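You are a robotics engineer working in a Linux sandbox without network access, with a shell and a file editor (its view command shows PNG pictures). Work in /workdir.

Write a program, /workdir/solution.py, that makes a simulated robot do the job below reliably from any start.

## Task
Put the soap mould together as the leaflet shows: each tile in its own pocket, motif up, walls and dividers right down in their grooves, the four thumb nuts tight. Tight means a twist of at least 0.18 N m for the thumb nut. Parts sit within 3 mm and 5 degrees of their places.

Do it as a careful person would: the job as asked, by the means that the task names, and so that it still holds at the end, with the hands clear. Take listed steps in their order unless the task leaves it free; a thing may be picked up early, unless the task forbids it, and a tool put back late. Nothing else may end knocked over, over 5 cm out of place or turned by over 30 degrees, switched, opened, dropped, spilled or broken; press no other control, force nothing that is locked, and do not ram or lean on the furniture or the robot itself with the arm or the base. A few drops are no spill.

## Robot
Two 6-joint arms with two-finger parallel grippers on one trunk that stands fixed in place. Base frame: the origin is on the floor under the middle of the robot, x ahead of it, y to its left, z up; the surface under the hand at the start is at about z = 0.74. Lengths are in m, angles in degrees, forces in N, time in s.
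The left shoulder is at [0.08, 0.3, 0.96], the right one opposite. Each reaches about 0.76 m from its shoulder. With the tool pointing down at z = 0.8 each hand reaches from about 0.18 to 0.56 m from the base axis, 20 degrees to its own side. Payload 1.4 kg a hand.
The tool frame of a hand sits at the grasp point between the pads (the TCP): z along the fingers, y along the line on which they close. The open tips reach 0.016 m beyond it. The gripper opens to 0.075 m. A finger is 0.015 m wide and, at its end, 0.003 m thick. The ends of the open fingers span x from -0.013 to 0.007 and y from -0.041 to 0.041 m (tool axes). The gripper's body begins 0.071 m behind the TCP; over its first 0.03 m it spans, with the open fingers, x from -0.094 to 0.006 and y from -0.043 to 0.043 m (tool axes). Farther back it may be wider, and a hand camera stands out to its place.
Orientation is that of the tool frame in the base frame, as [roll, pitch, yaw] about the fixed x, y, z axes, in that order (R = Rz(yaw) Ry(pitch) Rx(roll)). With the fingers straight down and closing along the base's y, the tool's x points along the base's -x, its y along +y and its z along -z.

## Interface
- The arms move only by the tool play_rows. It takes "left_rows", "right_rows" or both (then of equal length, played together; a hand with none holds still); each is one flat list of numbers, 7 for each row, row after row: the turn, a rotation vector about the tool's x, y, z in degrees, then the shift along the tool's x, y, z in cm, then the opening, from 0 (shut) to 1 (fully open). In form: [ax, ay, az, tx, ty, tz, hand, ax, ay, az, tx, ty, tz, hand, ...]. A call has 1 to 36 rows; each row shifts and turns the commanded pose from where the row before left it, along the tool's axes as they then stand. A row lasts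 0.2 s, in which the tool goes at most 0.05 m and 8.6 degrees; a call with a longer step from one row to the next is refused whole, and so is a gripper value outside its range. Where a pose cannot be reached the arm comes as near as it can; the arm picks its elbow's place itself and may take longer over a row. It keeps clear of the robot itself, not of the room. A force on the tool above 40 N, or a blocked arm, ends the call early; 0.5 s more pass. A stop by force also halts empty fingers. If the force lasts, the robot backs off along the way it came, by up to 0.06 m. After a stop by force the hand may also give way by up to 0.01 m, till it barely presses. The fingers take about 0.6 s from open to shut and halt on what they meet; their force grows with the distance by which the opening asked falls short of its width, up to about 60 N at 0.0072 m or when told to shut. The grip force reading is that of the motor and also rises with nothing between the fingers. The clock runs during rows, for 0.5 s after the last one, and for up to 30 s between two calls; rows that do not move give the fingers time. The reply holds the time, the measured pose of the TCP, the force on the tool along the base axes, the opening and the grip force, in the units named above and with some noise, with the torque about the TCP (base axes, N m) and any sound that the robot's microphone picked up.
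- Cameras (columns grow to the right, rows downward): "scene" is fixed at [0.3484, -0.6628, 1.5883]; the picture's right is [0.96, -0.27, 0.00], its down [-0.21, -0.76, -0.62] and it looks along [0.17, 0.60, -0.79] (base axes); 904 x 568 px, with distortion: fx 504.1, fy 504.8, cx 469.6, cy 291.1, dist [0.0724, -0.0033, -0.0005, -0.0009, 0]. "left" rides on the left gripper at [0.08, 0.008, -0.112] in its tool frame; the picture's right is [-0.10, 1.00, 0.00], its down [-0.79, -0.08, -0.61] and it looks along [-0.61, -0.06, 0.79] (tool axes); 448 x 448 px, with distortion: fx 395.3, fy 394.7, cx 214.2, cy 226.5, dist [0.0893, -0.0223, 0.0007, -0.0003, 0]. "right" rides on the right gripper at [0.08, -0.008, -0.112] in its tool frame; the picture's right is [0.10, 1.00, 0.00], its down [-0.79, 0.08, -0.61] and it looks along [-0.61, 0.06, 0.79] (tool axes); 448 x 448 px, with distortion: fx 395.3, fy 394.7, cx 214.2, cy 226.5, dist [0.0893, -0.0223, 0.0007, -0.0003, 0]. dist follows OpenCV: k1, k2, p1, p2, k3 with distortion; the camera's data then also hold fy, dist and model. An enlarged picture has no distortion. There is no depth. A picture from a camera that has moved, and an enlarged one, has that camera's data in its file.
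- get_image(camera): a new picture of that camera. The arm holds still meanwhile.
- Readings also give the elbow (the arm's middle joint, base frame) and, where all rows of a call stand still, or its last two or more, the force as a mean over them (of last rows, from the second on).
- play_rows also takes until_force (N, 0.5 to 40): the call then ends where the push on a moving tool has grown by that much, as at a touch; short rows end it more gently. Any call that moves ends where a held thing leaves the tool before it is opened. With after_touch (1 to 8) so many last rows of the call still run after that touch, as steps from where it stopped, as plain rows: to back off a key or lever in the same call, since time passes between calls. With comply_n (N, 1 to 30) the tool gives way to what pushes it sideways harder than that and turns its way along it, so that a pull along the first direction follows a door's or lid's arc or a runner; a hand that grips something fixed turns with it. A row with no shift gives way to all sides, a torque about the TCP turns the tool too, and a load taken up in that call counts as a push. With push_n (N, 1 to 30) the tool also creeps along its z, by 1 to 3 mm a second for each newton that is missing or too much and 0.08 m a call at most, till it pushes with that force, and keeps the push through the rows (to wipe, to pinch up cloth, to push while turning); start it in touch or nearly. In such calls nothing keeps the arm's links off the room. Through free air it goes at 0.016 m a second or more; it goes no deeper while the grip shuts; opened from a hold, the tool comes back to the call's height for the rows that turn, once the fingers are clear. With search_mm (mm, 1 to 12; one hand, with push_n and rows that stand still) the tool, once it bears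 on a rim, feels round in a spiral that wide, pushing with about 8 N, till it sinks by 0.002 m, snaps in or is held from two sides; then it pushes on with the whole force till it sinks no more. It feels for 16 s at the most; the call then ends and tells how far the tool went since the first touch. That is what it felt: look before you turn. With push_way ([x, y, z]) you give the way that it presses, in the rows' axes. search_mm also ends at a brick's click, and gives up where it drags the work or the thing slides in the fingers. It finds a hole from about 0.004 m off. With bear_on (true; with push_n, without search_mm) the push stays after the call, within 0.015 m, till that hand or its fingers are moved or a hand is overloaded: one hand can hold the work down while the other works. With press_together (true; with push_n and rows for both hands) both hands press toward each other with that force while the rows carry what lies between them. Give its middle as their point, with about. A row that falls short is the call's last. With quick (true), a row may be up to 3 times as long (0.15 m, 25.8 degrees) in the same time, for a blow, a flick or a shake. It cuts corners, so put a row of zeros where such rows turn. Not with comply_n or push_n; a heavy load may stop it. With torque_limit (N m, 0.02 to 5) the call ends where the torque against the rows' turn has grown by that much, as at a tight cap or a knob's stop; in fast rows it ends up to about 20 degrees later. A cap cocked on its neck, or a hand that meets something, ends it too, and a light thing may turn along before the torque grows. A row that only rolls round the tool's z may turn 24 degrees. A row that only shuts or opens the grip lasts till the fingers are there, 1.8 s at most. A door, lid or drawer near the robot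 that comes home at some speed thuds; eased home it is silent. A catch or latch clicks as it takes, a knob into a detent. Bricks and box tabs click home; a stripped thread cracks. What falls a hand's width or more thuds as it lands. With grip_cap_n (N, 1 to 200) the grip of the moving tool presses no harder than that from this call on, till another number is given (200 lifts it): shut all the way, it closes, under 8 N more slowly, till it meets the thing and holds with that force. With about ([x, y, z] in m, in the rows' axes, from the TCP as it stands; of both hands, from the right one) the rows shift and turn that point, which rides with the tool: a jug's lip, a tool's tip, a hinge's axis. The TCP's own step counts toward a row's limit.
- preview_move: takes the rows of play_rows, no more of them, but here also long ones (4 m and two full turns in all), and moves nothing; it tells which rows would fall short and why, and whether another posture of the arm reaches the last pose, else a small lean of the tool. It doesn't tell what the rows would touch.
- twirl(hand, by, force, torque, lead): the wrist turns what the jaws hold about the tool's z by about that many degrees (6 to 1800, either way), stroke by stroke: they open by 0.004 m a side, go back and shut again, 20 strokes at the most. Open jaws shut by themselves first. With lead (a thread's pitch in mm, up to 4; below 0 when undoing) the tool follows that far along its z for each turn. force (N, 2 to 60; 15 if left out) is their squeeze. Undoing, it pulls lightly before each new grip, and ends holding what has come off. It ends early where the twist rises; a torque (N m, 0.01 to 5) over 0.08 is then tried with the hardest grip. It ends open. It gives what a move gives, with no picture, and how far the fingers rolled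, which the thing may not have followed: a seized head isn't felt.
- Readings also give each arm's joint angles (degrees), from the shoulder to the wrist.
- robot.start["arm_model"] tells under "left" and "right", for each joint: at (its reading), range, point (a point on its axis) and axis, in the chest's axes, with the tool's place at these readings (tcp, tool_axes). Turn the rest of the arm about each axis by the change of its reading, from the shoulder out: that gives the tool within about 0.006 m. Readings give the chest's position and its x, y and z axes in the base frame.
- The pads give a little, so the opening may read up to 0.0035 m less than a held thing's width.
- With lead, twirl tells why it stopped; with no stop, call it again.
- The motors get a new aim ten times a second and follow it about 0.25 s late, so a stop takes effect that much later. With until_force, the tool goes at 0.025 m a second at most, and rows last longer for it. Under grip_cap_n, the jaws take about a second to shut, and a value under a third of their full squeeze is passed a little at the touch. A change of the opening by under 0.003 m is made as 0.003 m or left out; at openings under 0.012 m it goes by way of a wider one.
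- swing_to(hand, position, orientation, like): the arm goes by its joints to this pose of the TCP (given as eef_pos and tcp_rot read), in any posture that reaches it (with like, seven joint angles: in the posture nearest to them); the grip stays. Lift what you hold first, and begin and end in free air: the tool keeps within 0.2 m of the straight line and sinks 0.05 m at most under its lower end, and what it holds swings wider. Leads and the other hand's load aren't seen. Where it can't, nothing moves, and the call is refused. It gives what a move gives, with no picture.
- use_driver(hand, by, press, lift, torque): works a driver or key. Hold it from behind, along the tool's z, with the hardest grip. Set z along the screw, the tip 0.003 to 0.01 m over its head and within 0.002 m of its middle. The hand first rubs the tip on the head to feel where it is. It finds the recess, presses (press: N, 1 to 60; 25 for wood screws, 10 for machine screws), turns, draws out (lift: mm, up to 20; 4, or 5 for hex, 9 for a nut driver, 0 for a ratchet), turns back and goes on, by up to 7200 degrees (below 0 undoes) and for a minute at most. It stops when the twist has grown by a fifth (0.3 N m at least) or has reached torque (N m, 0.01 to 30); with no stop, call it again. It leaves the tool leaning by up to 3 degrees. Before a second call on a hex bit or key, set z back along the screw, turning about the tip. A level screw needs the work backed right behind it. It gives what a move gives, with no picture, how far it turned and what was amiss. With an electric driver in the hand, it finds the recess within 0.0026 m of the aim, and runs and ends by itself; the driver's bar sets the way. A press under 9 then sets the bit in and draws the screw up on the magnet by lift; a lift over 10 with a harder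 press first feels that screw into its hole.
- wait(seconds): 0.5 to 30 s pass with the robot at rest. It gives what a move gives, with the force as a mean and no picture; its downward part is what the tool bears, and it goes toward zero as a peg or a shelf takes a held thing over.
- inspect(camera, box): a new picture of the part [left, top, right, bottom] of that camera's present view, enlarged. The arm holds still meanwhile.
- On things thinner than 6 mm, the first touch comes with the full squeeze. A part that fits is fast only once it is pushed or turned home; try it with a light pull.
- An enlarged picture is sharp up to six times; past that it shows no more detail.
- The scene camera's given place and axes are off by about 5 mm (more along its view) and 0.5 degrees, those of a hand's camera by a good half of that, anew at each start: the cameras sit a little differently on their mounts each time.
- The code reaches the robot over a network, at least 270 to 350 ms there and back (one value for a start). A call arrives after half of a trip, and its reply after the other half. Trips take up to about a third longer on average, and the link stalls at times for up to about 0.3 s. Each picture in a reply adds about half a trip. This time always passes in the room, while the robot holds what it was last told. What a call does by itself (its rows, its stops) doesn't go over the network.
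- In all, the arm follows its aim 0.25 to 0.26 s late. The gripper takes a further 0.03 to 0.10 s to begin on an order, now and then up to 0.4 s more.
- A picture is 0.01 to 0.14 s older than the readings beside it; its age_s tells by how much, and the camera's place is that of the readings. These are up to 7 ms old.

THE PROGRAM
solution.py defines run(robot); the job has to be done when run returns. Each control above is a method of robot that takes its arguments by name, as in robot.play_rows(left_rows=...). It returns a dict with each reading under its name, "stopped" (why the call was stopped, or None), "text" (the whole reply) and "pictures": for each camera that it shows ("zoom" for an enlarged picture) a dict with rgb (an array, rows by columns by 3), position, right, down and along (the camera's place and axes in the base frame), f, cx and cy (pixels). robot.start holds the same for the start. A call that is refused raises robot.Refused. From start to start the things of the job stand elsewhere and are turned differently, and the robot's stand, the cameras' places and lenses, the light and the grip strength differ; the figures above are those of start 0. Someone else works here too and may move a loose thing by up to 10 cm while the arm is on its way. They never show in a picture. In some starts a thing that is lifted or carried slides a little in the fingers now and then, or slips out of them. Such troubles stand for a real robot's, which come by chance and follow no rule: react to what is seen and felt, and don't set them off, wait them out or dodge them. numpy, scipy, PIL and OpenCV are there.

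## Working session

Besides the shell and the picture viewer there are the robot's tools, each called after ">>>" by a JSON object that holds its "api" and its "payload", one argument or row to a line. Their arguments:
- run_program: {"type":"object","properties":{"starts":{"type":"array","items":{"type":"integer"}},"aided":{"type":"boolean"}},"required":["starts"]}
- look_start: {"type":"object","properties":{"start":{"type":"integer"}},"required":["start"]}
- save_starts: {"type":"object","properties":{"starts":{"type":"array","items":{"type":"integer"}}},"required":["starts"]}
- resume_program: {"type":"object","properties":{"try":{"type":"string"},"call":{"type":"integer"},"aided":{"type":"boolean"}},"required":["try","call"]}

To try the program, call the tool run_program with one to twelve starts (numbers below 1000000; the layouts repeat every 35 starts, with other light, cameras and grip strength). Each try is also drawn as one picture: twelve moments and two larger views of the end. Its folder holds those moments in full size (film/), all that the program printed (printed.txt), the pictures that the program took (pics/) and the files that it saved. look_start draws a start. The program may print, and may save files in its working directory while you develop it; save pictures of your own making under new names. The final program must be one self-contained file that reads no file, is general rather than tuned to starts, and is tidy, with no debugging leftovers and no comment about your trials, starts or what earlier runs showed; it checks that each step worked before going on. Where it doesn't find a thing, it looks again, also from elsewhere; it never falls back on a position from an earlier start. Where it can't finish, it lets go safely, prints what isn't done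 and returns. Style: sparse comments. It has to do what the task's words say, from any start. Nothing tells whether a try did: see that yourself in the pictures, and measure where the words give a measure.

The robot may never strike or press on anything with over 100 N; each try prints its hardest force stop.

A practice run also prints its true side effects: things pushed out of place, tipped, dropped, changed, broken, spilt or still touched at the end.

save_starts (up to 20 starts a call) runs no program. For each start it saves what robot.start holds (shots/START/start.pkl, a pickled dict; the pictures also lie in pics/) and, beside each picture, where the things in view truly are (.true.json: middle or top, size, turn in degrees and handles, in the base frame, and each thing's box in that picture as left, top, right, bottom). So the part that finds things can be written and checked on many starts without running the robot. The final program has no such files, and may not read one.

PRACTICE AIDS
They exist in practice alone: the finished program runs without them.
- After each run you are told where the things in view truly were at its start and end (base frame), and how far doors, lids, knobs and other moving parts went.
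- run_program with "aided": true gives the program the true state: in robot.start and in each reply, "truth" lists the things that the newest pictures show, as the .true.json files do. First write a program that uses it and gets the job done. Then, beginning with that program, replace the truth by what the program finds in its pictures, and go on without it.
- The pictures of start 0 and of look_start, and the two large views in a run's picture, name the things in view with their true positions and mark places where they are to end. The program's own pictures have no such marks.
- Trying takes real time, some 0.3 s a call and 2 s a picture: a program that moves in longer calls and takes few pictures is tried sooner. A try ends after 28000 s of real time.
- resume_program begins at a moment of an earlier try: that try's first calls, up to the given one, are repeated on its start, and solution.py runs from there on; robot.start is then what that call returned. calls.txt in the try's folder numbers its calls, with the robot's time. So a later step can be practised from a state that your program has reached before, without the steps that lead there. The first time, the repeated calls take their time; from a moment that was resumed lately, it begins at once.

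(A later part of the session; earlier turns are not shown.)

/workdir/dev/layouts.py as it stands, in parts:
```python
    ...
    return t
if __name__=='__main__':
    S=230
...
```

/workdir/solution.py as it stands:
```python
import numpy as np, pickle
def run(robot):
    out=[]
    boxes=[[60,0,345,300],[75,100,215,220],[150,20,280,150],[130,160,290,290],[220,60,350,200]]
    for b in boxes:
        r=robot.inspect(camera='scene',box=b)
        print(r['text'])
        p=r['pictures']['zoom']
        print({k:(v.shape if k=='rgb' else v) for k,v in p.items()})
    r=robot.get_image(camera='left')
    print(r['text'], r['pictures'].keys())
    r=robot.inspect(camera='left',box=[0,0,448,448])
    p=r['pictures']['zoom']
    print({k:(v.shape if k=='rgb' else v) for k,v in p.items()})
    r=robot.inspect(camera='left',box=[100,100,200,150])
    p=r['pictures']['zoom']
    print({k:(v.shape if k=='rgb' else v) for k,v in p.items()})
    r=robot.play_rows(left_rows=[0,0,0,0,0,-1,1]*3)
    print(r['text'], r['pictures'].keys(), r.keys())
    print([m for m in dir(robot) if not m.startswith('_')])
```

View /workdir/pics/layouts.png

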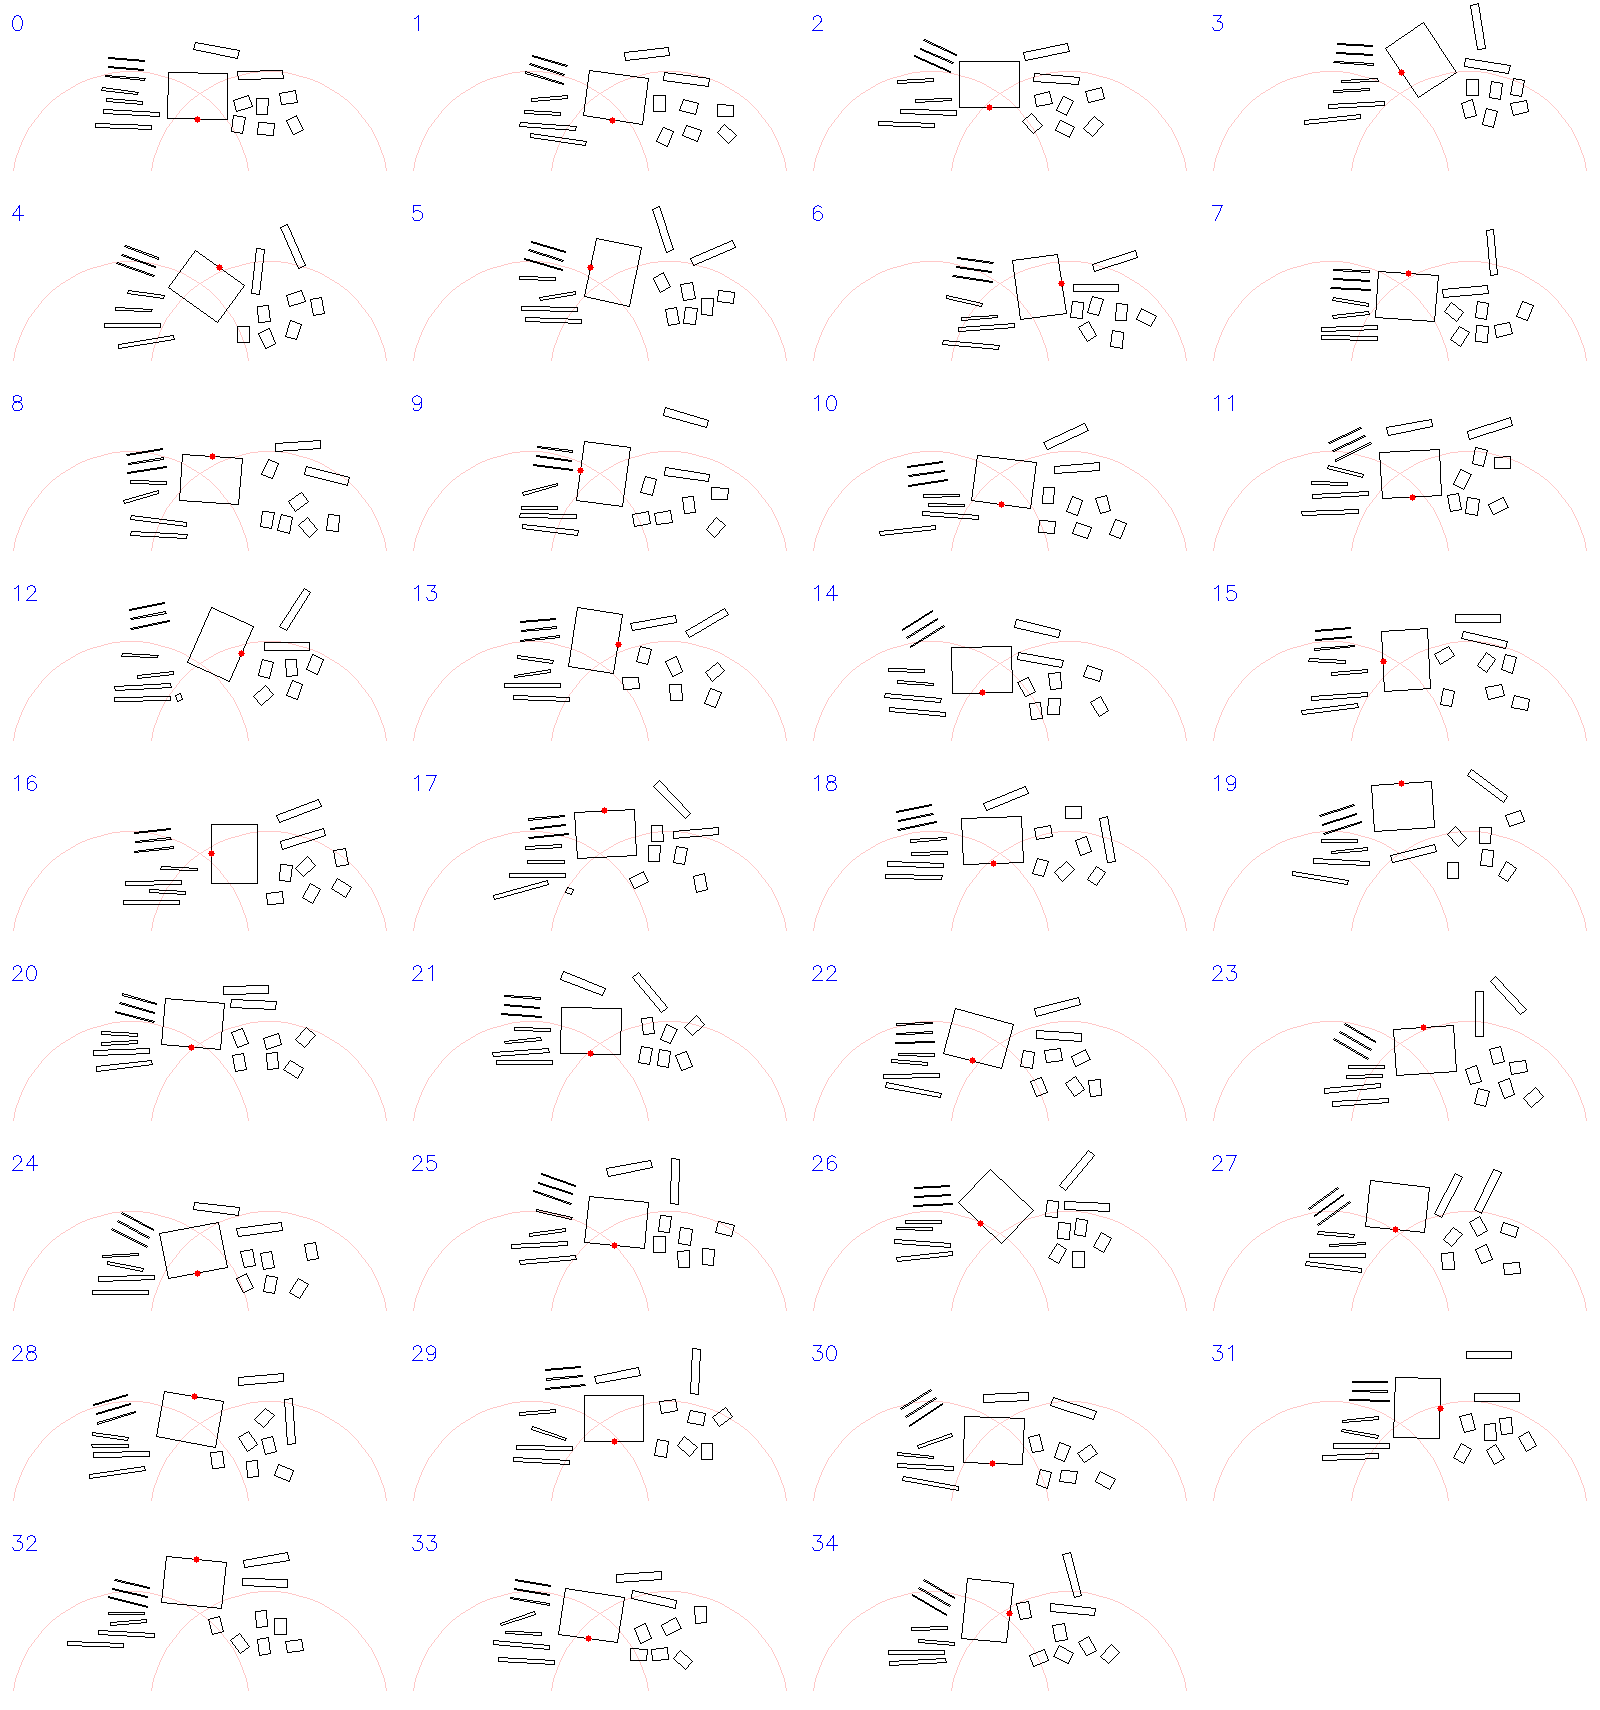

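```bash
cd /workdir; cat > dev/k0.py <<'EOF'
import numpy as np, pickle
from scipy.spatial.transform import Rotation as Rot
def rv(v): return Rot.from_rotvec(v).as_matrix()
def zero_model(m):
    idx=[0,1,3,4,5,6]
    at=np.radians(np.array(m['at'])[idx]); P=np.array(m['point'])[idx]; A=np.array(m['axis'])[idx]
    A/=np.linalg.norm(A,axis=1)[:,None]
    t=np.array(m['tcp']); R=np.array(m['tool_axes']).T
    for i in range(6):
        Q=rv(-A[i]*at[i])
        t=Q@(t-P[i])+P[i]; R=Q@R
        for j in range(i+1,6):
            P[j]=Q@(P[j]-P[i])+P[i]; A[j]=Q@A[j]
    return P,A,t,R
np.set_printoptions(precision=4,suppress=True,linewidth=160)
for s in (0,3,11):
    d=pickle.load(open(f'/workdir/shots/{s}/start.pkl','rb'))
    for h in ('left','right'):
        P,A,t,R=zero_model(d['arm_model'][h])
        print(s,h); print(np.c_[P,A]); print(t,R.ravel())
        p=d['pictures'][h]
        Rt=Rot.from_euler('xyz',d[h+'_tcp_rot'],degrees=True).as_matrix()
        print('cam',Rt.T@(p['position']-d[h+'_eef_pos']),Rt.T@p['right'],Rt.T@p['down'],Rt.T@p['along'])
for s in range(35):
    d=pickle.load(open(f'/workdir/shots/{s}/start.pkl','rb'))
    p=d['pictures']['left'];print(s,p['f'],p['fy'],p['cx'],p['cy'],p['dist']) if s<5 else 0
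EOF
python3 dev/k0.py
```

```text
0 left
[[ 0.06    0.3    -0.0409  0.      0.     -1.    ]
 [ 0.08    0.2999 -0.      0.0001  1.      0.    ]
 [ 0.08    0.3     0.264   0.0001  1.     -0.    ]
 [ 0.02    0.3     0.509   0.0001  1.     -0.    ]
 [-0.0195  0.3001  0.5829 -1.      0.0001  0.0001]
 [ 0.02    0.2647  0.5829  0.0001  1.     -0.    ]]
[0.064  0.1337 0.5829] [ 1.      0.     -0.0001 -0.     -0.     -1.     -0.0001  1.      0.    ]
cam [ 0.0805  0.008  -0.112 ] [-0.0989  0.9951 -0.001 ] [-0.786  -0.0787 -0.6132] [-0.6102 -0.0599  0.7899]
0 right
[[ 0.06   -0.3    -0.0409  0.      0.      1.    ]
 [ 0.08   -0.3     0.     -0.0001  1.      0.    ]
 [ 0.08   -0.2999  0.264  -0.0001  1.     -0.    ]
 [ 0.02   -0.2999  0.509  -0.0001  1.     -0.    ]
 [-0.0195 -0.3     0.583   1.      0.0001  0.    ]
 [ 0.02   -0.2647  0.5829 -0.      1.      0.    ]]
[ 0.0641 -0.1337  0.5829] [ 1.      0.0001 -0.      0.      0.0001  1.      0.0001 -1.      0.    ]
cam [ 0.0801 -0.0068 -0.1128] [0.0968 0.9953 0.001 ] [-0.7863  0.0771 -0.6131] [-0.6102  0.0586  0.7901]
3 left
[[ 0.06    0.3    -0.0409  0.      0.     -1.    ]
 [ 0.08    0.3     0.      0.      1.      0.    ]
 [ 0.08    0.3     0.264   0.      1.     -0.    ]
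 [ 0.02    0.3     0.509   0.      1.     -0.    ]
 [-0.0195  0.3     0.583  -1.     -0.      0.0002]
 [ 0.0201  0.2648  0.583   0.0001  1.      0.0001]]
[0.064  0.1337 0.583 ] [ 1.      0.0003 -0.0001  0.     -0.     -1.     -0.0003  1.     -0.0001]
cam [ 0.0804  0.0082 -0.1118] [-0.0974  0.9953  0.0002] [-0.7875 -0.0769 -0.6116] [-0.6086 -0.0597  0.7912]
3 right
[[ 0.06   -0.3    -0.0409  0.      0.      1.    ]
 [ 0.08   -0.3     0.      0.0001  1.      0.    ]
 [ 0.08   -0.2999  0.264   0.0001  1.      0.    ]
 [ 0.0199 -0.3     0.509   0.0001  1.      0.    ]
 [-0.0196 -0.3     0.583   1.     -0.0001  0.0002]
 [ 0.0199 -0.2646  0.583   0.0002  1.      0.    ]]
[ 0.064  -0.1337  0.583 ] [ 1.      0.0003  0.0002 -0.0001  0.      1.      0.0003 -1.      0.    ]
cam [ 0.0798 -0.0072 -0.1123] [ 0.0988  0.9951 -0.0004] [-0.7874  0.0779 -0.6115] [-0.6085  0.0606  0.7913]
11 left
[[ 0.06    0.3    -0.0409  0.      0.     -1.    ]
 [ 0.0801  0.3     0.      0.      1.      0.    ]
 [ 0.08    0.3     0.2639  0.      1.      0.    ]
 [ 0.02    0.3     0.5089  0.      1.     -0.    ]
 [-0.0196  0.3     0.5829 -1.      0.     -0.    ]
 [ 0.02    0.2647  0.5829 -0.      1.     -0.0001]]
[0.0639 0.1337 0.5829] [ 1.     -0.      0.      0.      0.     -1.      0.      1.      0.0001]
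cam [ 0.0802  0.0086 -0.1119] [-0.0973  0.9953 -0.0015] [-0.7871 -0.0777 -0.612 ] [-0.6093 -0.0584  0.7909]
11 right
[[ 0.06   -0.3    -0.0409  0.      0.      1.    ]
 [ 0.08   -0.3     0.      0.      1.      0.    ]
 [ 0.08   -0.2999  0.264   0.      1.     -0.    ]
 [ 0.0199 -0.3     0.5089  0.      1.     -0.    ]
 [-0.0196 -0.3     0.5829  1.     -0.     -0.0001]
 [ 0.0199 -0.2647  0.5829 -0.      1.     -0.    ]]
[ 0.0639 -0.1337  0.5829] [ 1.     -0.     -0.      0.0001 -0.      1.     -0.0001 -1.     -0.    ]
cam [ 0.0796 -0.0073 -0.1128] [ 0.0987  0.9951 -0.0003] [-0.7868  0.0778 -0.6122] [-0.6093  0.0607  0.7907]
0 395.3 394.7 214.2 226.5 [ 0.0893 -0.0223  0.0007 -0.0003  0.    ]
1 395.3 394.7 214.2 226.5 [ 0.0893 -0.0223  0.0007 -0.0003  0.    ]
2 395.3 394.7 214.2 226.5 [ 0.0893 -0.0223  0.0007 -0.0003  0.    ]
3 395.3 394.7 214.2 226.5 [ 0.0893 -0.0223  0.0007 -0.0003  0.    ]
4 395.3 394.7 214.2 226.5 [ 0.0893 -0.0223  0.0007 -0.0003  0.    ]
```

```bash
cd /workdir; cat > dev/lib0.py <<'EOF'
import numpy as np, pickle
from scipy.spatial.transform import Rotation as Rot
np.set_printoptions(precision=4,suppress=True,linewidth=170)
def rv(v): return Rot.from_rotvec(v).as_matrix()
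def lg(R): return Rot.from_matrix(R).as_rotvec()
def pose(R,p):
    T=np.eye(4);T[:3,:3]=R;T[:3,3]=p;return T
def inv(T): return pose(T[:3,:3].T,-T[:3,:3].T@T[:3,3])
SIDE={'left':1,'right':-1}
LIM=np.radians([[-148,173],[-88,118],[2,175],[-88,88],[2,178],[-118,118]])
def chain(h):
    s=SIDE[h]
    P=np.array([[.06,.3*s,.96],[.08,.3*s,.96],[.08,.3*s,1.224],[.02,.3*s,1.469],[.02,.3*s,1.543],[.02,.3*s,1.543]])
    A=np.array([[0,0,-s],[0,1,0],[0,1,0],[0,1,0],[-s,0,0],[0,1,0]],float)
    T=pose(np.array([[1,0,0],[0,0,-s],[0,s,0]]),[.064,.1337*s,1.543])
    return P,A,T
def fk(h,q):
    P,A,T=chain(h)
    for i in range(5,-1,-1):
        Q=rv(A[i]*q[i]); T=pose(Q,P[i]-Q@P[i])@T
    return T
def ik(h,T):
    s=SIDE[h]; x,z=T[:3,0],T[:3,2]
    W=T[:3,3]-.1663*z-.044*x-[.06,.3*s,.96]
    az=np.arctan2(W[1],W[0]); e=np.array([np.cos(az),np.sin(az),0]); n=np.array([-e[1],e[0],0])
    q5=np.arccos(np.clip(-s*z@n,-1,1)); phi=np.arctan2(z@e,z[2])%(2*np.pi)
    v=e*np.cos(phi)-np.array([0,0,np.sin(phi)])
    q6=-s*np.arctan2(np.cross(v,x)@z,v@x)
    r=W@e-.02-.074*np.sin(phi); hh=W[2]-.074*np.cos(phi)
    a,b=.264,np.hypot(.06,.245); d=np.hypot(r,hh)
    c=(d*d-a*a-b*b)/(2*a*b)
    if abs(c)>1: return None
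    el=np.arccos(c); q3=el+np.arctan2(.06,.245)
    q2=np.arctan2(r,hh)-np.arctan2(b*np.sin(el),a+b*c)
    return np.array([-s*az,q2,q3,phi-q2-q3,q5,q6])
def down(yaw,tilt=0,p=(0,0,0)):
    """tool pointing down; camera looks toward azimuth yaw; tilt>0 swings fingers that way"""
    R=rv([0,0,np.radians(yaw)])@rv([0,-np.radians(tilt),0])@np.diag([-1.,1,-1])
    return pose(R,p)
class Bot:
    def __init__(s,robot):
        s.r=robot; s.last=robot.start; s.log=[]; s.open={h:min(1,robot.start[h+'_opening']/.075) for h in SIDE}
    def call(s,name,**k):
        r=getattr(s.r,name)(**k)
        if 'left_eef_pos' in r: s.last=r
        return r
    def T(s,h): return pose(Rot.from_euler('xyz',s.last[h+'_tcp_rot'],degrees=True).as_matrix(),s.last[h+'_eef_pos'])
    def q(s,h): return np.radians(np.array(s.last[h+'_joint angles'])[[0,1,3,4,5,6]])
    def rows(s,h,A,B,step=.03,ang=7,opening=None):
        w=lg(A[:3,:3].T@B[:3,:3]); d=B[:3,3]-A[:3,3]
        n=int(max(1,np.ceil(np.linalg.norm(d)/step),np.ceil(np.degrees(np.linalg.norm(w))/ang)))
        out=[]
        for i in range(n):
            R=A[:3,:3]@rv(w*i/n)
            out+=[*np.degrees(w/n),*(R.T@d/n*100),s.open[h] if opening is None else opening]
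        return [float(x) for x in out]
    def go(s,h,B,n=2,step=.03,**k):
        for i in range(n):
            rows=s.rows(h,s.T(h),B,step)
            for j in range(0,len(rows),252):
                r=s.call('play_rows',**{h+'_rows':rows[j:j+252]},**k)
                if r['stopped']: print('STOP',r['stopped']); return r
        return r
    def err(s,h,B):
        A=s.T(h); return np.r_[(B[:3,3]-A[:3,3])*1000,np.degrees(lg(B[:3,:3]@A[:3,:3].T))]
    def grip(s,h,v,**k):
        s.open[h]=v
        return s.call('play_rows',**{h+'_rows':[0,0,0,0,0,0,v]},**k)
    def pic(s,cam,box=None,tag=''):
        if box is None: p=s.r.get_image(camera=cam)['pictures'][cam]
        else: p=s.r.inspect(camera=cam,box=[int(b) for b in box])['pictures']['zoom']
        s.log.append(dict(cam=cam,tag=tag,pic=p,box=box,st={k:v for k,v in s.last.items() if k not in('pictures','text')}))
        return p
    def save(s,name='log.pkl'): pickle.dump(s.log,open(name,'wb'))
EOF
cat > dev/e1.py <<'EOF'
import time,os
def run(robot):
    print(os.getcwd())
    b=Bot(robot)
    for h in SIDE:
        print(h,np.degrees(b.q(h)),np.degrees(ik(h,b.T(h))),(fk(h,b.q(h))-b.T(h))[:3,3])
    h='right'
    def rep(tag,B): print(tag,'err',b.err(h,B).round(1),'q',np.degrees(b.q(h)).round(1),'F',b.last[h+'_ft_force'],'t',b.last['t'])
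    B=down(0,0,(.40,-.05,.90))
    for i in range(4):
        t0=time.time(); b.go(h,B,1); rep('go %.2f'%(time.time()-t0),B)
    # small steps
    for ax in range(3):
        for st in (.05,.05,.05,.05,.1,.1,.1,-.05,-.05,-.05,-.05,-.1,-.1,-.1):
            row=[0,0,0,0,0,0,1.]; row[3+ax]=st
            A=b.T(h); r=b.call('play_rows',right_rows=row); D=inv(A)@b.T(h)
            print('ax',ax,st*10,(D[:3,3]*1000).round(1),np.degrees(lg(D[:3,:3])).round(1),r['right_ft_force'])
    # base close-ups
    for i,(p,yaw,tilt) in enumerate([((.42,0,.88),20,-10),((.42,-.08,.86),0,-20),((.44,.0,.86),90,-15),((.42,-.05,.90),-30,0)]):
        B=down(yaw,tilt,p); print(ik(h,B))
        b.go(h,B,2); rep('view',B)
        t0=time.time(); b.pic(h,tag='base%d'%i); t1=time.time(); b.pic(h,[112,60,336,284],tag='base%dz'%i); print(t1-t0,time.time()-t1)
    b.go(h,down(0,0,(.3,-.35,.95)),1)
    h='left'
    for i,(p,yaw,tilt) in enumerate([((.36,.33,.87),0,-15),((.36,.22,.86),0,-10),((.45,.33,.87),0,-10),((.53,.33,.87),0,10),((.40,.32,.88),-90,-10),((.56,.28,.88),-90,0)]):
        B=down(yaw,tilt,p); print(ik(h,B))
        b.go(h,B,2); rep('view',B)
        b.pic(h,tag='wall%d'%i)
    b.pic('scene',[380,205,520,345],'sbase')
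    b.pic('scene',[340,135,490,235],'swalls')
    b.save()
EOF
cat dev/lib0.py dev/e1.py > solution.py
```

```text
(no output)
```

>>> {"api": "run_program", "payload": {
  "starts": [0]
}}

```text
start 0: the program ran to its end; ended at 86 s after 83 calls; force stops 0; side effects: none; picture: runs/005_start0/film.png
truly, at the start (base frame, m): mould base middle [0.473, 0.01, 0.786], turned -91.0 degrees; pink motif tile middle [0.427, -0.271, 0.747], turned -91.0 degrees; yellow motif tile middle [0.348, -0.412, 0.747], turned 116.0 degrees; teal motif tile middle [0.441, -0.185, 0.747], turned 20.0 degrees; purple motif tile middle [0.351, -0.167, 0.747], turned -99.0 degrees; orange motif tile middle [0.467, -0.384, 0.747], turned -172.0 degrees; blue motif tile middle [0.33, -0.288, 0.747], turned -3.0 degrees; long wall middle [0.342, 0.332, 0.765], turned -92.0 degrees; end wall middle [0.45, 0.329, 0.765], turned 86.0 degrees; cross divider middle [0.592, 0.322, 0.771], turned -95.0 degrees; clamp bar middle [0.564, -0.263, 0.745], turned -89.0 degrees; long wall middle [0.399, 0.298, 0.765], turned 87.0 degrees; end wall middle [0.494, 0.348, 0.765], turned -97.0 degrees; cross divider middle [0.632, 0.319, 0.771], turned -95.0 degrees; clamp bar middle [0.672, -0.072, 0.745], turned 79.0 degrees; long divider middle [0.553, 0.325, 0.771], turned -95.0 degrees
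truly, at the end (base frame, m): mould base middle [0.473, 0.01, 0.786], turned -91.0 degrees; pink motif tile middle [0.427, -0.271, 0.747], turned -91.0 degrees; yellow motif tile middle [0.348, -0.412, 0.747], turned 116.0 degrees; teal motif tile middle [0.441, -0.185, 0.747], turned 20.0 degrees; purple motif tile middle [0.351, -0.167, 0.747], turned -99.0 degrees; orange motif tile middle [0.467, -0.384, 0.747], turned -172.0 degrees; blue motif tile middle [0.33, -0.288, 0.747], turned -3.0 degrees; long wall middle [0.342, 0.332, 0.765], turned -92.0 degrees; end wall middle [0.45, 0.329, 0.765], turned 86.0 degrees; cross divider middle [0.592, 0.322, 0.771], turned -95.0 degrees; clamp bar middle [0.564, -0.263, 0.745], turned -89.0 degrees; long wall middle [0.399, 0.298, 0.765], turned 87.0 degrees; end wall middle [0.494, 0.348, 0.765], turned -97.0 degrees; cross divider middle [0.632, 0.319, 0.771], turned -95.0 degrees; clamp bar middle [0.672, -0.072, 0.745], turned 79.0 degrees; long divider middle [0.553, 0.325, 0.771], turned -95.0 degrees
  0.4] [0.1 0.1 0.1] [3.9, 1.7, -0.6]
ax 1 -1.0 [ 0.5 -1.1  0.9] [0.  0.2 0. ] [2.7, 2.3, 0.4]
ax 1 -1.0 [ 0.7 -0.6 -0.7] [-0.   0.   0.1] [3.0, 2.9, 0.5]
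ax 2 0.5 [-1.  -0.7  0.1] [-0.  -0.1  0. ] [1.8, 2.1, 0.5]
ax 2 0.5 [-0.   0.5  0.7] [0. 0. 0.] [1.8, 2.1, 0.3]
ax 2 0.5 [ 0.1 -0.4  0.8] [ 0.   0.1 -0. ] [2.6, 1.5, 0.1]
ax 2 0.5 [0.1 0.1 0.1] [0. 0. 0.] [2.2, 0.5, 0.2]
ax 2 1.0 [-0.   0.1  1. ] [0. 0. 0.] [2.7, 1.6, -0.2]
ax 2 1.0 [ 0.9 -0.6  1.7] [ 0.1  0.1 -0. ] [0.5, 0.4, -0.5]
ax 2 1.0 [-0.9  0.2  0.3] [-0.1 -0.2  0. ] [1.4, 2.1, 0.2]
ax 2 -0.5 [ 0.1  0.1 -0.1] [0. 0. 0.] [0.4, -0.6, -0.2]
ax 2 -0.5 [0.  0.1 0. ] [0. 0. 0.] [0.1, 0.3, -1.7]
ax 2 -0.5 [-0.3  0.2 -0.6] [-0.1 -0.1 -0. ] [-1.2, -0.1, -2.0]
ax 2 -0.5 [ 0.   0.1 -0.1] [0. 0. 0.] [-0.5, -0.2, -1.2]
ax 2 -1.0 [-0.3 -0.2 -1.3] [0. 0. 0.] [-0.9, 0.1, -0.4]
ax 2 -1.0 [ 0.4  0.7 -1. ] [0. 0. 0.] [-1.3, -0.3, -0.7]
ax 2 -1.0 [-0.5  0.5 -1.9] [-0.1 -0.1 -0.1] [-1.3, 0.2, -0.6]
None
view err [ 6.2 24.4 -6.3 -2.3  6.6 10.1] q [34.9 59.7 37.1 85.7 88.3 25. ] F [2.9, 1.4, 0.3] t 49.9
0.5665671825408936 0.5036680698394775
None
view err [  8.4 -45.7 -20.1  -1.6  14.5  -8.9] q [33.7 59.7 39.  85.9 87.3 24.5] F [-0.7, -0.5, -0.7] t 52.9
0.5443282127380371 0.4831380844116211
None
view err [ 26.   31.1 -17.4  -9.8   6.   74.8] q [34.4 60.8 37.3 85.7 87.5 19.2] F [-2.7, -0.8, -0.5] t 55.8
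0.5450162887573242 0.4652435779571533
[0.5201 0.7851 1.0514 1.3051 1.5708 1.0437]
view err [-0.6  0.6 -0.7  0.  -0.1  0.3] q [29.7 45.2 59.8 75.2 90.  60. ] F [-1.0, -0.9, -0.6] t 59.9
0.4975461959838867 0.4439821243286133
[-0.0777  0.6001  1.5635  1.239   1.5909 -0.075 ]
view err [-1.3  0.3  0.6 -0.1  0.3 -0.1] q [-4.4 34.4 89.5 70.7 91.2 -4.2] F [-2.1, -0.3, 1.0] t 66.7
[0.2117 0.5572 1.6399 1.1152 1.5343 0.2086]
view err [ 0.1  0.1  0.8 -0.3 -0.3  0.2] q [12.3 32.4 93.6 64.2 88.2 11.9] F [-1.2, 1.9, -0.4] t 69.7
[-0.0648  0.8904  1.028   1.3973  1.582  -0.0638]
view err [ 0.  -0.2 -0.1 -0.   0.1 -0.2] q [-3.8 50.9 59.  79.9 90.6 -3.5] F [-3.0, -0.6, 0.9] t 73.0
[-0.0618  0.8648  1.0136  1.089   1.5601 -0.0609]
view err [-1.5  0.6 -1.7  0.   0.1  0.1] q [-3.5 49.8 57.2 62.9 89.3 -3.6] F [2.9, 0.9, 0.3] t 75.9
[ 0.1524  0.3604  1.845   0.9629  1.7433 -1.4161]
view err [-0.3  0.   0.2 -0.   0.2 -0.2] q [  8.7  20.6 105.8  54.9  99.9 -81. ] F [-1.5, -0.1, 0.4] t 81.0
[ 0.1273  1.0981  0.5533  1.4903  1.5708 -1.4435]
view err [-9.8  0.9 -1.3  0.5  2.3 -0.1] q [  7.2  63.2  30.8  83.7  89.8 -82.7] F [-6.4, 0.5, -2.0] t 84.5
```

```bash
cd /workdir; head -42 runs/005_start0/printed.txt; ls runs/005_start0 runs/005_start0/pics | tr '\n' ' '; cat > dev/sheet.py <<'EOF'
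import sys,cv2,numpy as np
def sheet(ims,out,cols=3,h=448):
    ims=[cv2.resize(i,(int(i.shape[1]*h/i.shape[0]),h),interpolation=cv2.INTER_AREA if i.shape[0]>h else cv2.INTER_CUBIC) for i in ims]
    w=max(i.shape[1] for i in ims); rows=(len(ims)+cols-1)//cols
    W=np.zeros((rows*h,cols*w,3),np.uint8)
    for k,i in enumerate(ims): W[k//cols*h:k//cols*h+h,k%cols*w:k%cols*w+i.shape[1]]=i
    cv2.imwrite(out,W)
if __name__=='__main__':
    cols,h=int(sys.argv[1]),int(sys.argv[2])
    ims=[]
    for f in sys.argv[3:]:
        i=cv2.imread(f); cv2.putText(i,f.split('/')[-1][:-4],(4,14),0,.45,(0,255,255)); ims.append(i)
    sheet(ims,'/workdir/pics/s.png',cols,h)
EOF
python3 dev/sheet.py 4 448 runs/005_start0/pics/00[1-8]*.png
```

```text
/workdir/runs/005_start0
left [ 0.9 12.9 88.6 78.1 89.6  0.7] [ 0.9141 12.892  88.6986 78.0045 89.605   0.7141] [0.     0.0001 0.0004]
right [43.7 16.4 84.3 79.1 90.2 43.4] [43.6346 16.2868 84.4239 79.0027 90.1336 43.434 ] [-0.      0.0002 -0.0001]
go 0.73 err [-1.4 -2.3 -1.  -0.1  0.4  0.3] q [33.2 45.  60.  74.6 90.1 33.6] F [-3.0, -2.2, -0.5] t 1.9
go 0.38 err [ 1.2  0.6  2.   0.4 -0.3  0.1] q [33.1 44.9 60.8 74.7 90.2 33.2] F [2.5, 0.8, 0.6] t 2.9
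go 0.37 err [-0.1 -0.1 -0.9  0.1 -0.1 -0.1] q [33.1 45.  60.1 75.  90.  33. ] F [-2.4, -1.2, -1.3] t 3.9
go 0.37 err [-0.3  0.7 -0.5  0.1 -0.1 -0.1] q [33.  44.9 60.3 74.9 90.  32.9] F [1.6, 0.8, -0.1] t 5.0
ax 0 0.5 [ 1.5 -0.8  1.5] [ 0.1  0.2 -0. ] [4.0, 2.8, 0.4]
ax 0 0.5 [ 0.1 -0.1  0. ] [-0.   0.1 -0. ] [2.3, 2.3, 1.5]
ax 0 0.5 [ 1.  -0.7  0.4] [ 0.1  0.  -0. ] [-2.0, -1.2, -1.0]
ax 0 0.5 [-0.1  0.1 -0.1] [-0.1 -0.   0. ] [-0.3, 0.6, -1.6]
ax 0 1.0 [1.  0.4 0.4] [ 0.  -0.  -0.1] [3.2, 1.8, 0.3]
ax 0 1.0 [ 1.  -0.6 -0.7] [0.1 0.  0. ] [2.4, 1.3, -0.1]
ax 0 1.0 [ 1.8  0.5 -0.1] [ 0.  -0.  -0.1] [2.5, 1.3, 0.0]
ax 0 -0.5 [-0.  -0.2  0.4] [0. 0. 0.] [2.2, 2.0, 0.4]
ax 0 -0.5 [-1.5 -0.1 -0.6] [-0.1 -0.2  0.1] [1.5, 1.3, 0.5]
ax 0 -0.5 [-0.   0.1  0.1] [-0.2  0.1 -0. ] [2.8, 2.6, 0.3]
ax 0 -0.5 [-0.8 -0.3 -0.4] [-0.  -0.1  0.1] [-0.9, -1.3, -0.3]
ax 0 -1.0 [-1.7  0.4 -1.4] [-0.2 -0.3 -0. ] [-2.5, -1.1, -1.2]
ax 0 -1.0 [-1.7  0.7  0.1] [ 0.  -0.1  0.1] [-2.0, -2.0, -1.0]
ax 0 -1.0 [-0.9 -0.3  0.8] [0.  0.1 0. ] [-3.8, -3.8, -0.3]
ax 1 0.5 [-0.1  0.  -0.6] [ 0.  -0.1  0.1] [-2.2, -1.9, -0.7]
ax 1 0.5 [-0.5  1.1 -0.6] [-0.   0.  -0.1] [-3.7, -2.0, -1.3]
ax 1 0.5 [-0.   0.  -0.1] [-0.1  0.   0. ] [-3.2, -0.7, -0.6]
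ax 1 0.5 [-0.1  0.1  0.1] [0. 0. 0.] [-1.8, -0.6, -0.1]
ax 1 1.0 [0.9 0.8 0.4] [ 0.1  0.  -0.2] [-2.2, -0.8, -0.3]
ax 1 1.0 [-0.3  0.9 -0.6] [-0.1 -0.  -0. ] [-3.1, -2.6, -0.7]
ax 1 1.0 [0.2 0.7 0.6] [ 0.1  0.  -0.1] [-3.7, -3.2, -0.9]
ax 1 -0.5 [-0.2  0.1 -0.2] [-0.1 -0.  -0. ] [-3.1, -2.5, -0.8]
ax 1 -0.5 [-0.2 -0.1  0.1] [0. 0. 0.] [-0.7, -1.2, 0.2]
ax 1 -0.5 [ 0.1  0.  -0. ] [0. 0. 0.] [0.2, -0.5, 0.3]
ax 1 -0.5 [ 0.4 -1.5  1.3] [0.2 0.2 0.1] [2.0, 0.8, 1.2]
ax 1 -1.0 [ 0.4 -0.6  0.4] [0.1 0.1 0.1] [3.9, 1.7, -0.6]
ax 1 -1.0 [ 0.5 -1.1  0.9] [0.  0.2 0. ] [2.7, 2.3, 0.4]
ax 1 -1.0 [ 0.7 -0.6 -0.7] [-0.   0.   0.1] [3.0, 2.9, 0.5]
ax 2 0.5 [-1.  -0.7  0.1] [-0.  -0.1  0. ] [1.8, 2.1, 0.5]
ax 2 0.5 [-0.   0.5  0.7] [0. 0. 0.] [1.8, 2.1, 0.3]
ax 2 0.5 [ 0.1 -0.4  0.8] [ 0.   0.1 -0. ] [2.6, 1.5, 0.1]
ax 2 0.5 [0.1 0.1 0.1] [0. 0. 0.] [2.2, 0.5, 0.2]
ax 2 1.0 [-0.   0.1  1. ] [0. 0. 0.] [2.7, 1.6, -0.2]
ax 2 1.0 [ 0.9 -0.6  1.7] [ 0.1  0.1 -0. ] [0.5, 0.4, -0.5]
ax 2 1.0 [-0.9  0.2  0.3] [-0.1 -0.2  0. ] [1.4, 2.1, 0.2]
runs/005_start0: calls.txt film film.png log.pkl pics printed.txt solution.py  runs/005_start0/pics: 000_left.json 000_left.png 000_right.json 000_right.png 000_scene.json 000_scene.png 058_right.json 058_right.png 059_zoom.json 059_zoom.png 063_right.json 063_right.png 064_zoom.json 064_zoom.png 067_right.json 067_right.png 068_zoom.json 068_zoom.png 072_right.json 072_right.png 073_zoom.json 073_zoom.png 078_left.json 078_left.png 081_left.json 081_left.png 085_left.json 085_left.png 088_left.json 088_left.png 092_left.json 092_left.png 095_left.json 095_left.png 096_zoom.json 096_zoom.png 098_zoom.json 098_zoom.png [ WARN:0@0.008] global loadsave.cpp:275 findDecoder imread_('runs/005_start0/pics/00[1-8]*.png'): can't open/read file: check file path/integrity
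Traceback (most recent call last):
  File "/workdir/dev/sheet.py", line 13, in <module>
    sheet(ims,'/workdir/pics/s.png',cols,h)
    ~~~~~^^^^^^^^^^^^^^^^^^^^^^^^^^^^^^^^^^
  File "/workdir/dev/sheet.py", line 3, in sheet
    ims=[cv2.resize(i,(int(i.shape[1]*h/i.shape[0]),h),interpolation=cv2.INTER_AREA if i.shape[0]>h else cv2.INTER_CUBIC) for i in ims]
                           ^^^^^^^
AttributeError: 'NoneType' object has no attribute 'shape'
```

View /workdir/pics/s.png

```text
The path /workdir/pics/s.png does not exist. Please provide a valid path.
```

```bash
cd /workdir; python3 dev/sheet.py 4 448 runs/005_start0/pics/0[5-7]*.png runs/005_start0/pics/08*.png runs/005_start0/pics/09[25]*.png
```

```text
(no output)
```

View /workdir/pics/s.png

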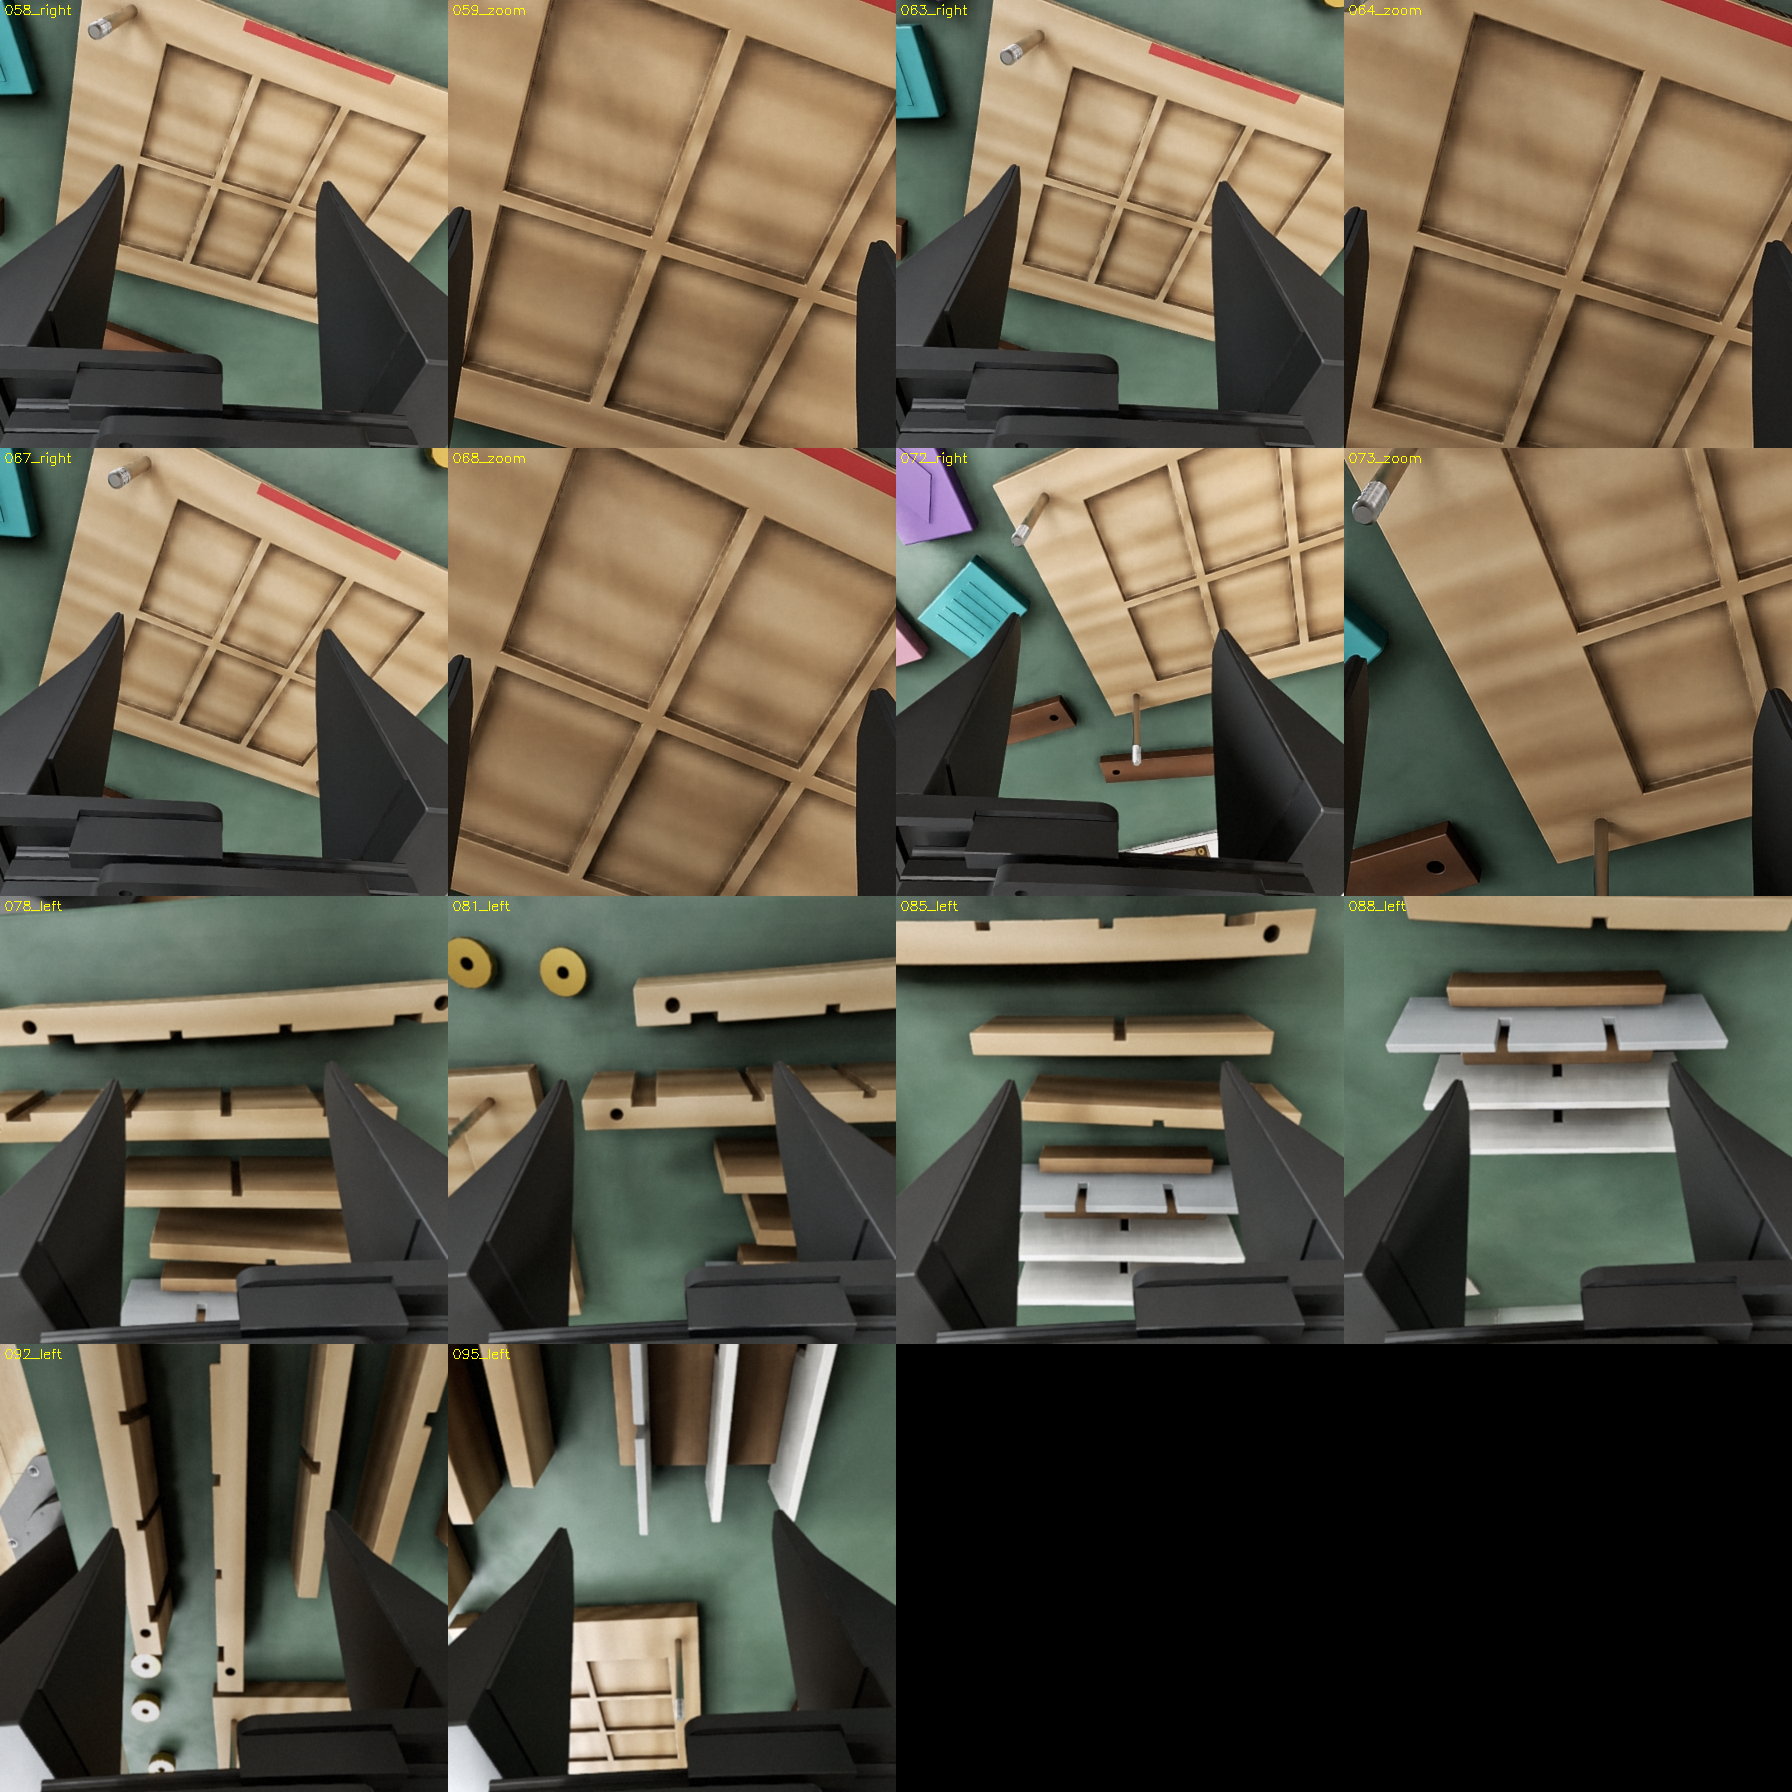

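```bash
cd /workdir; python3 dev/sheet.py 2 571 runs/005_start0/pics/09[68]*.png
```

```text
(no output)
```

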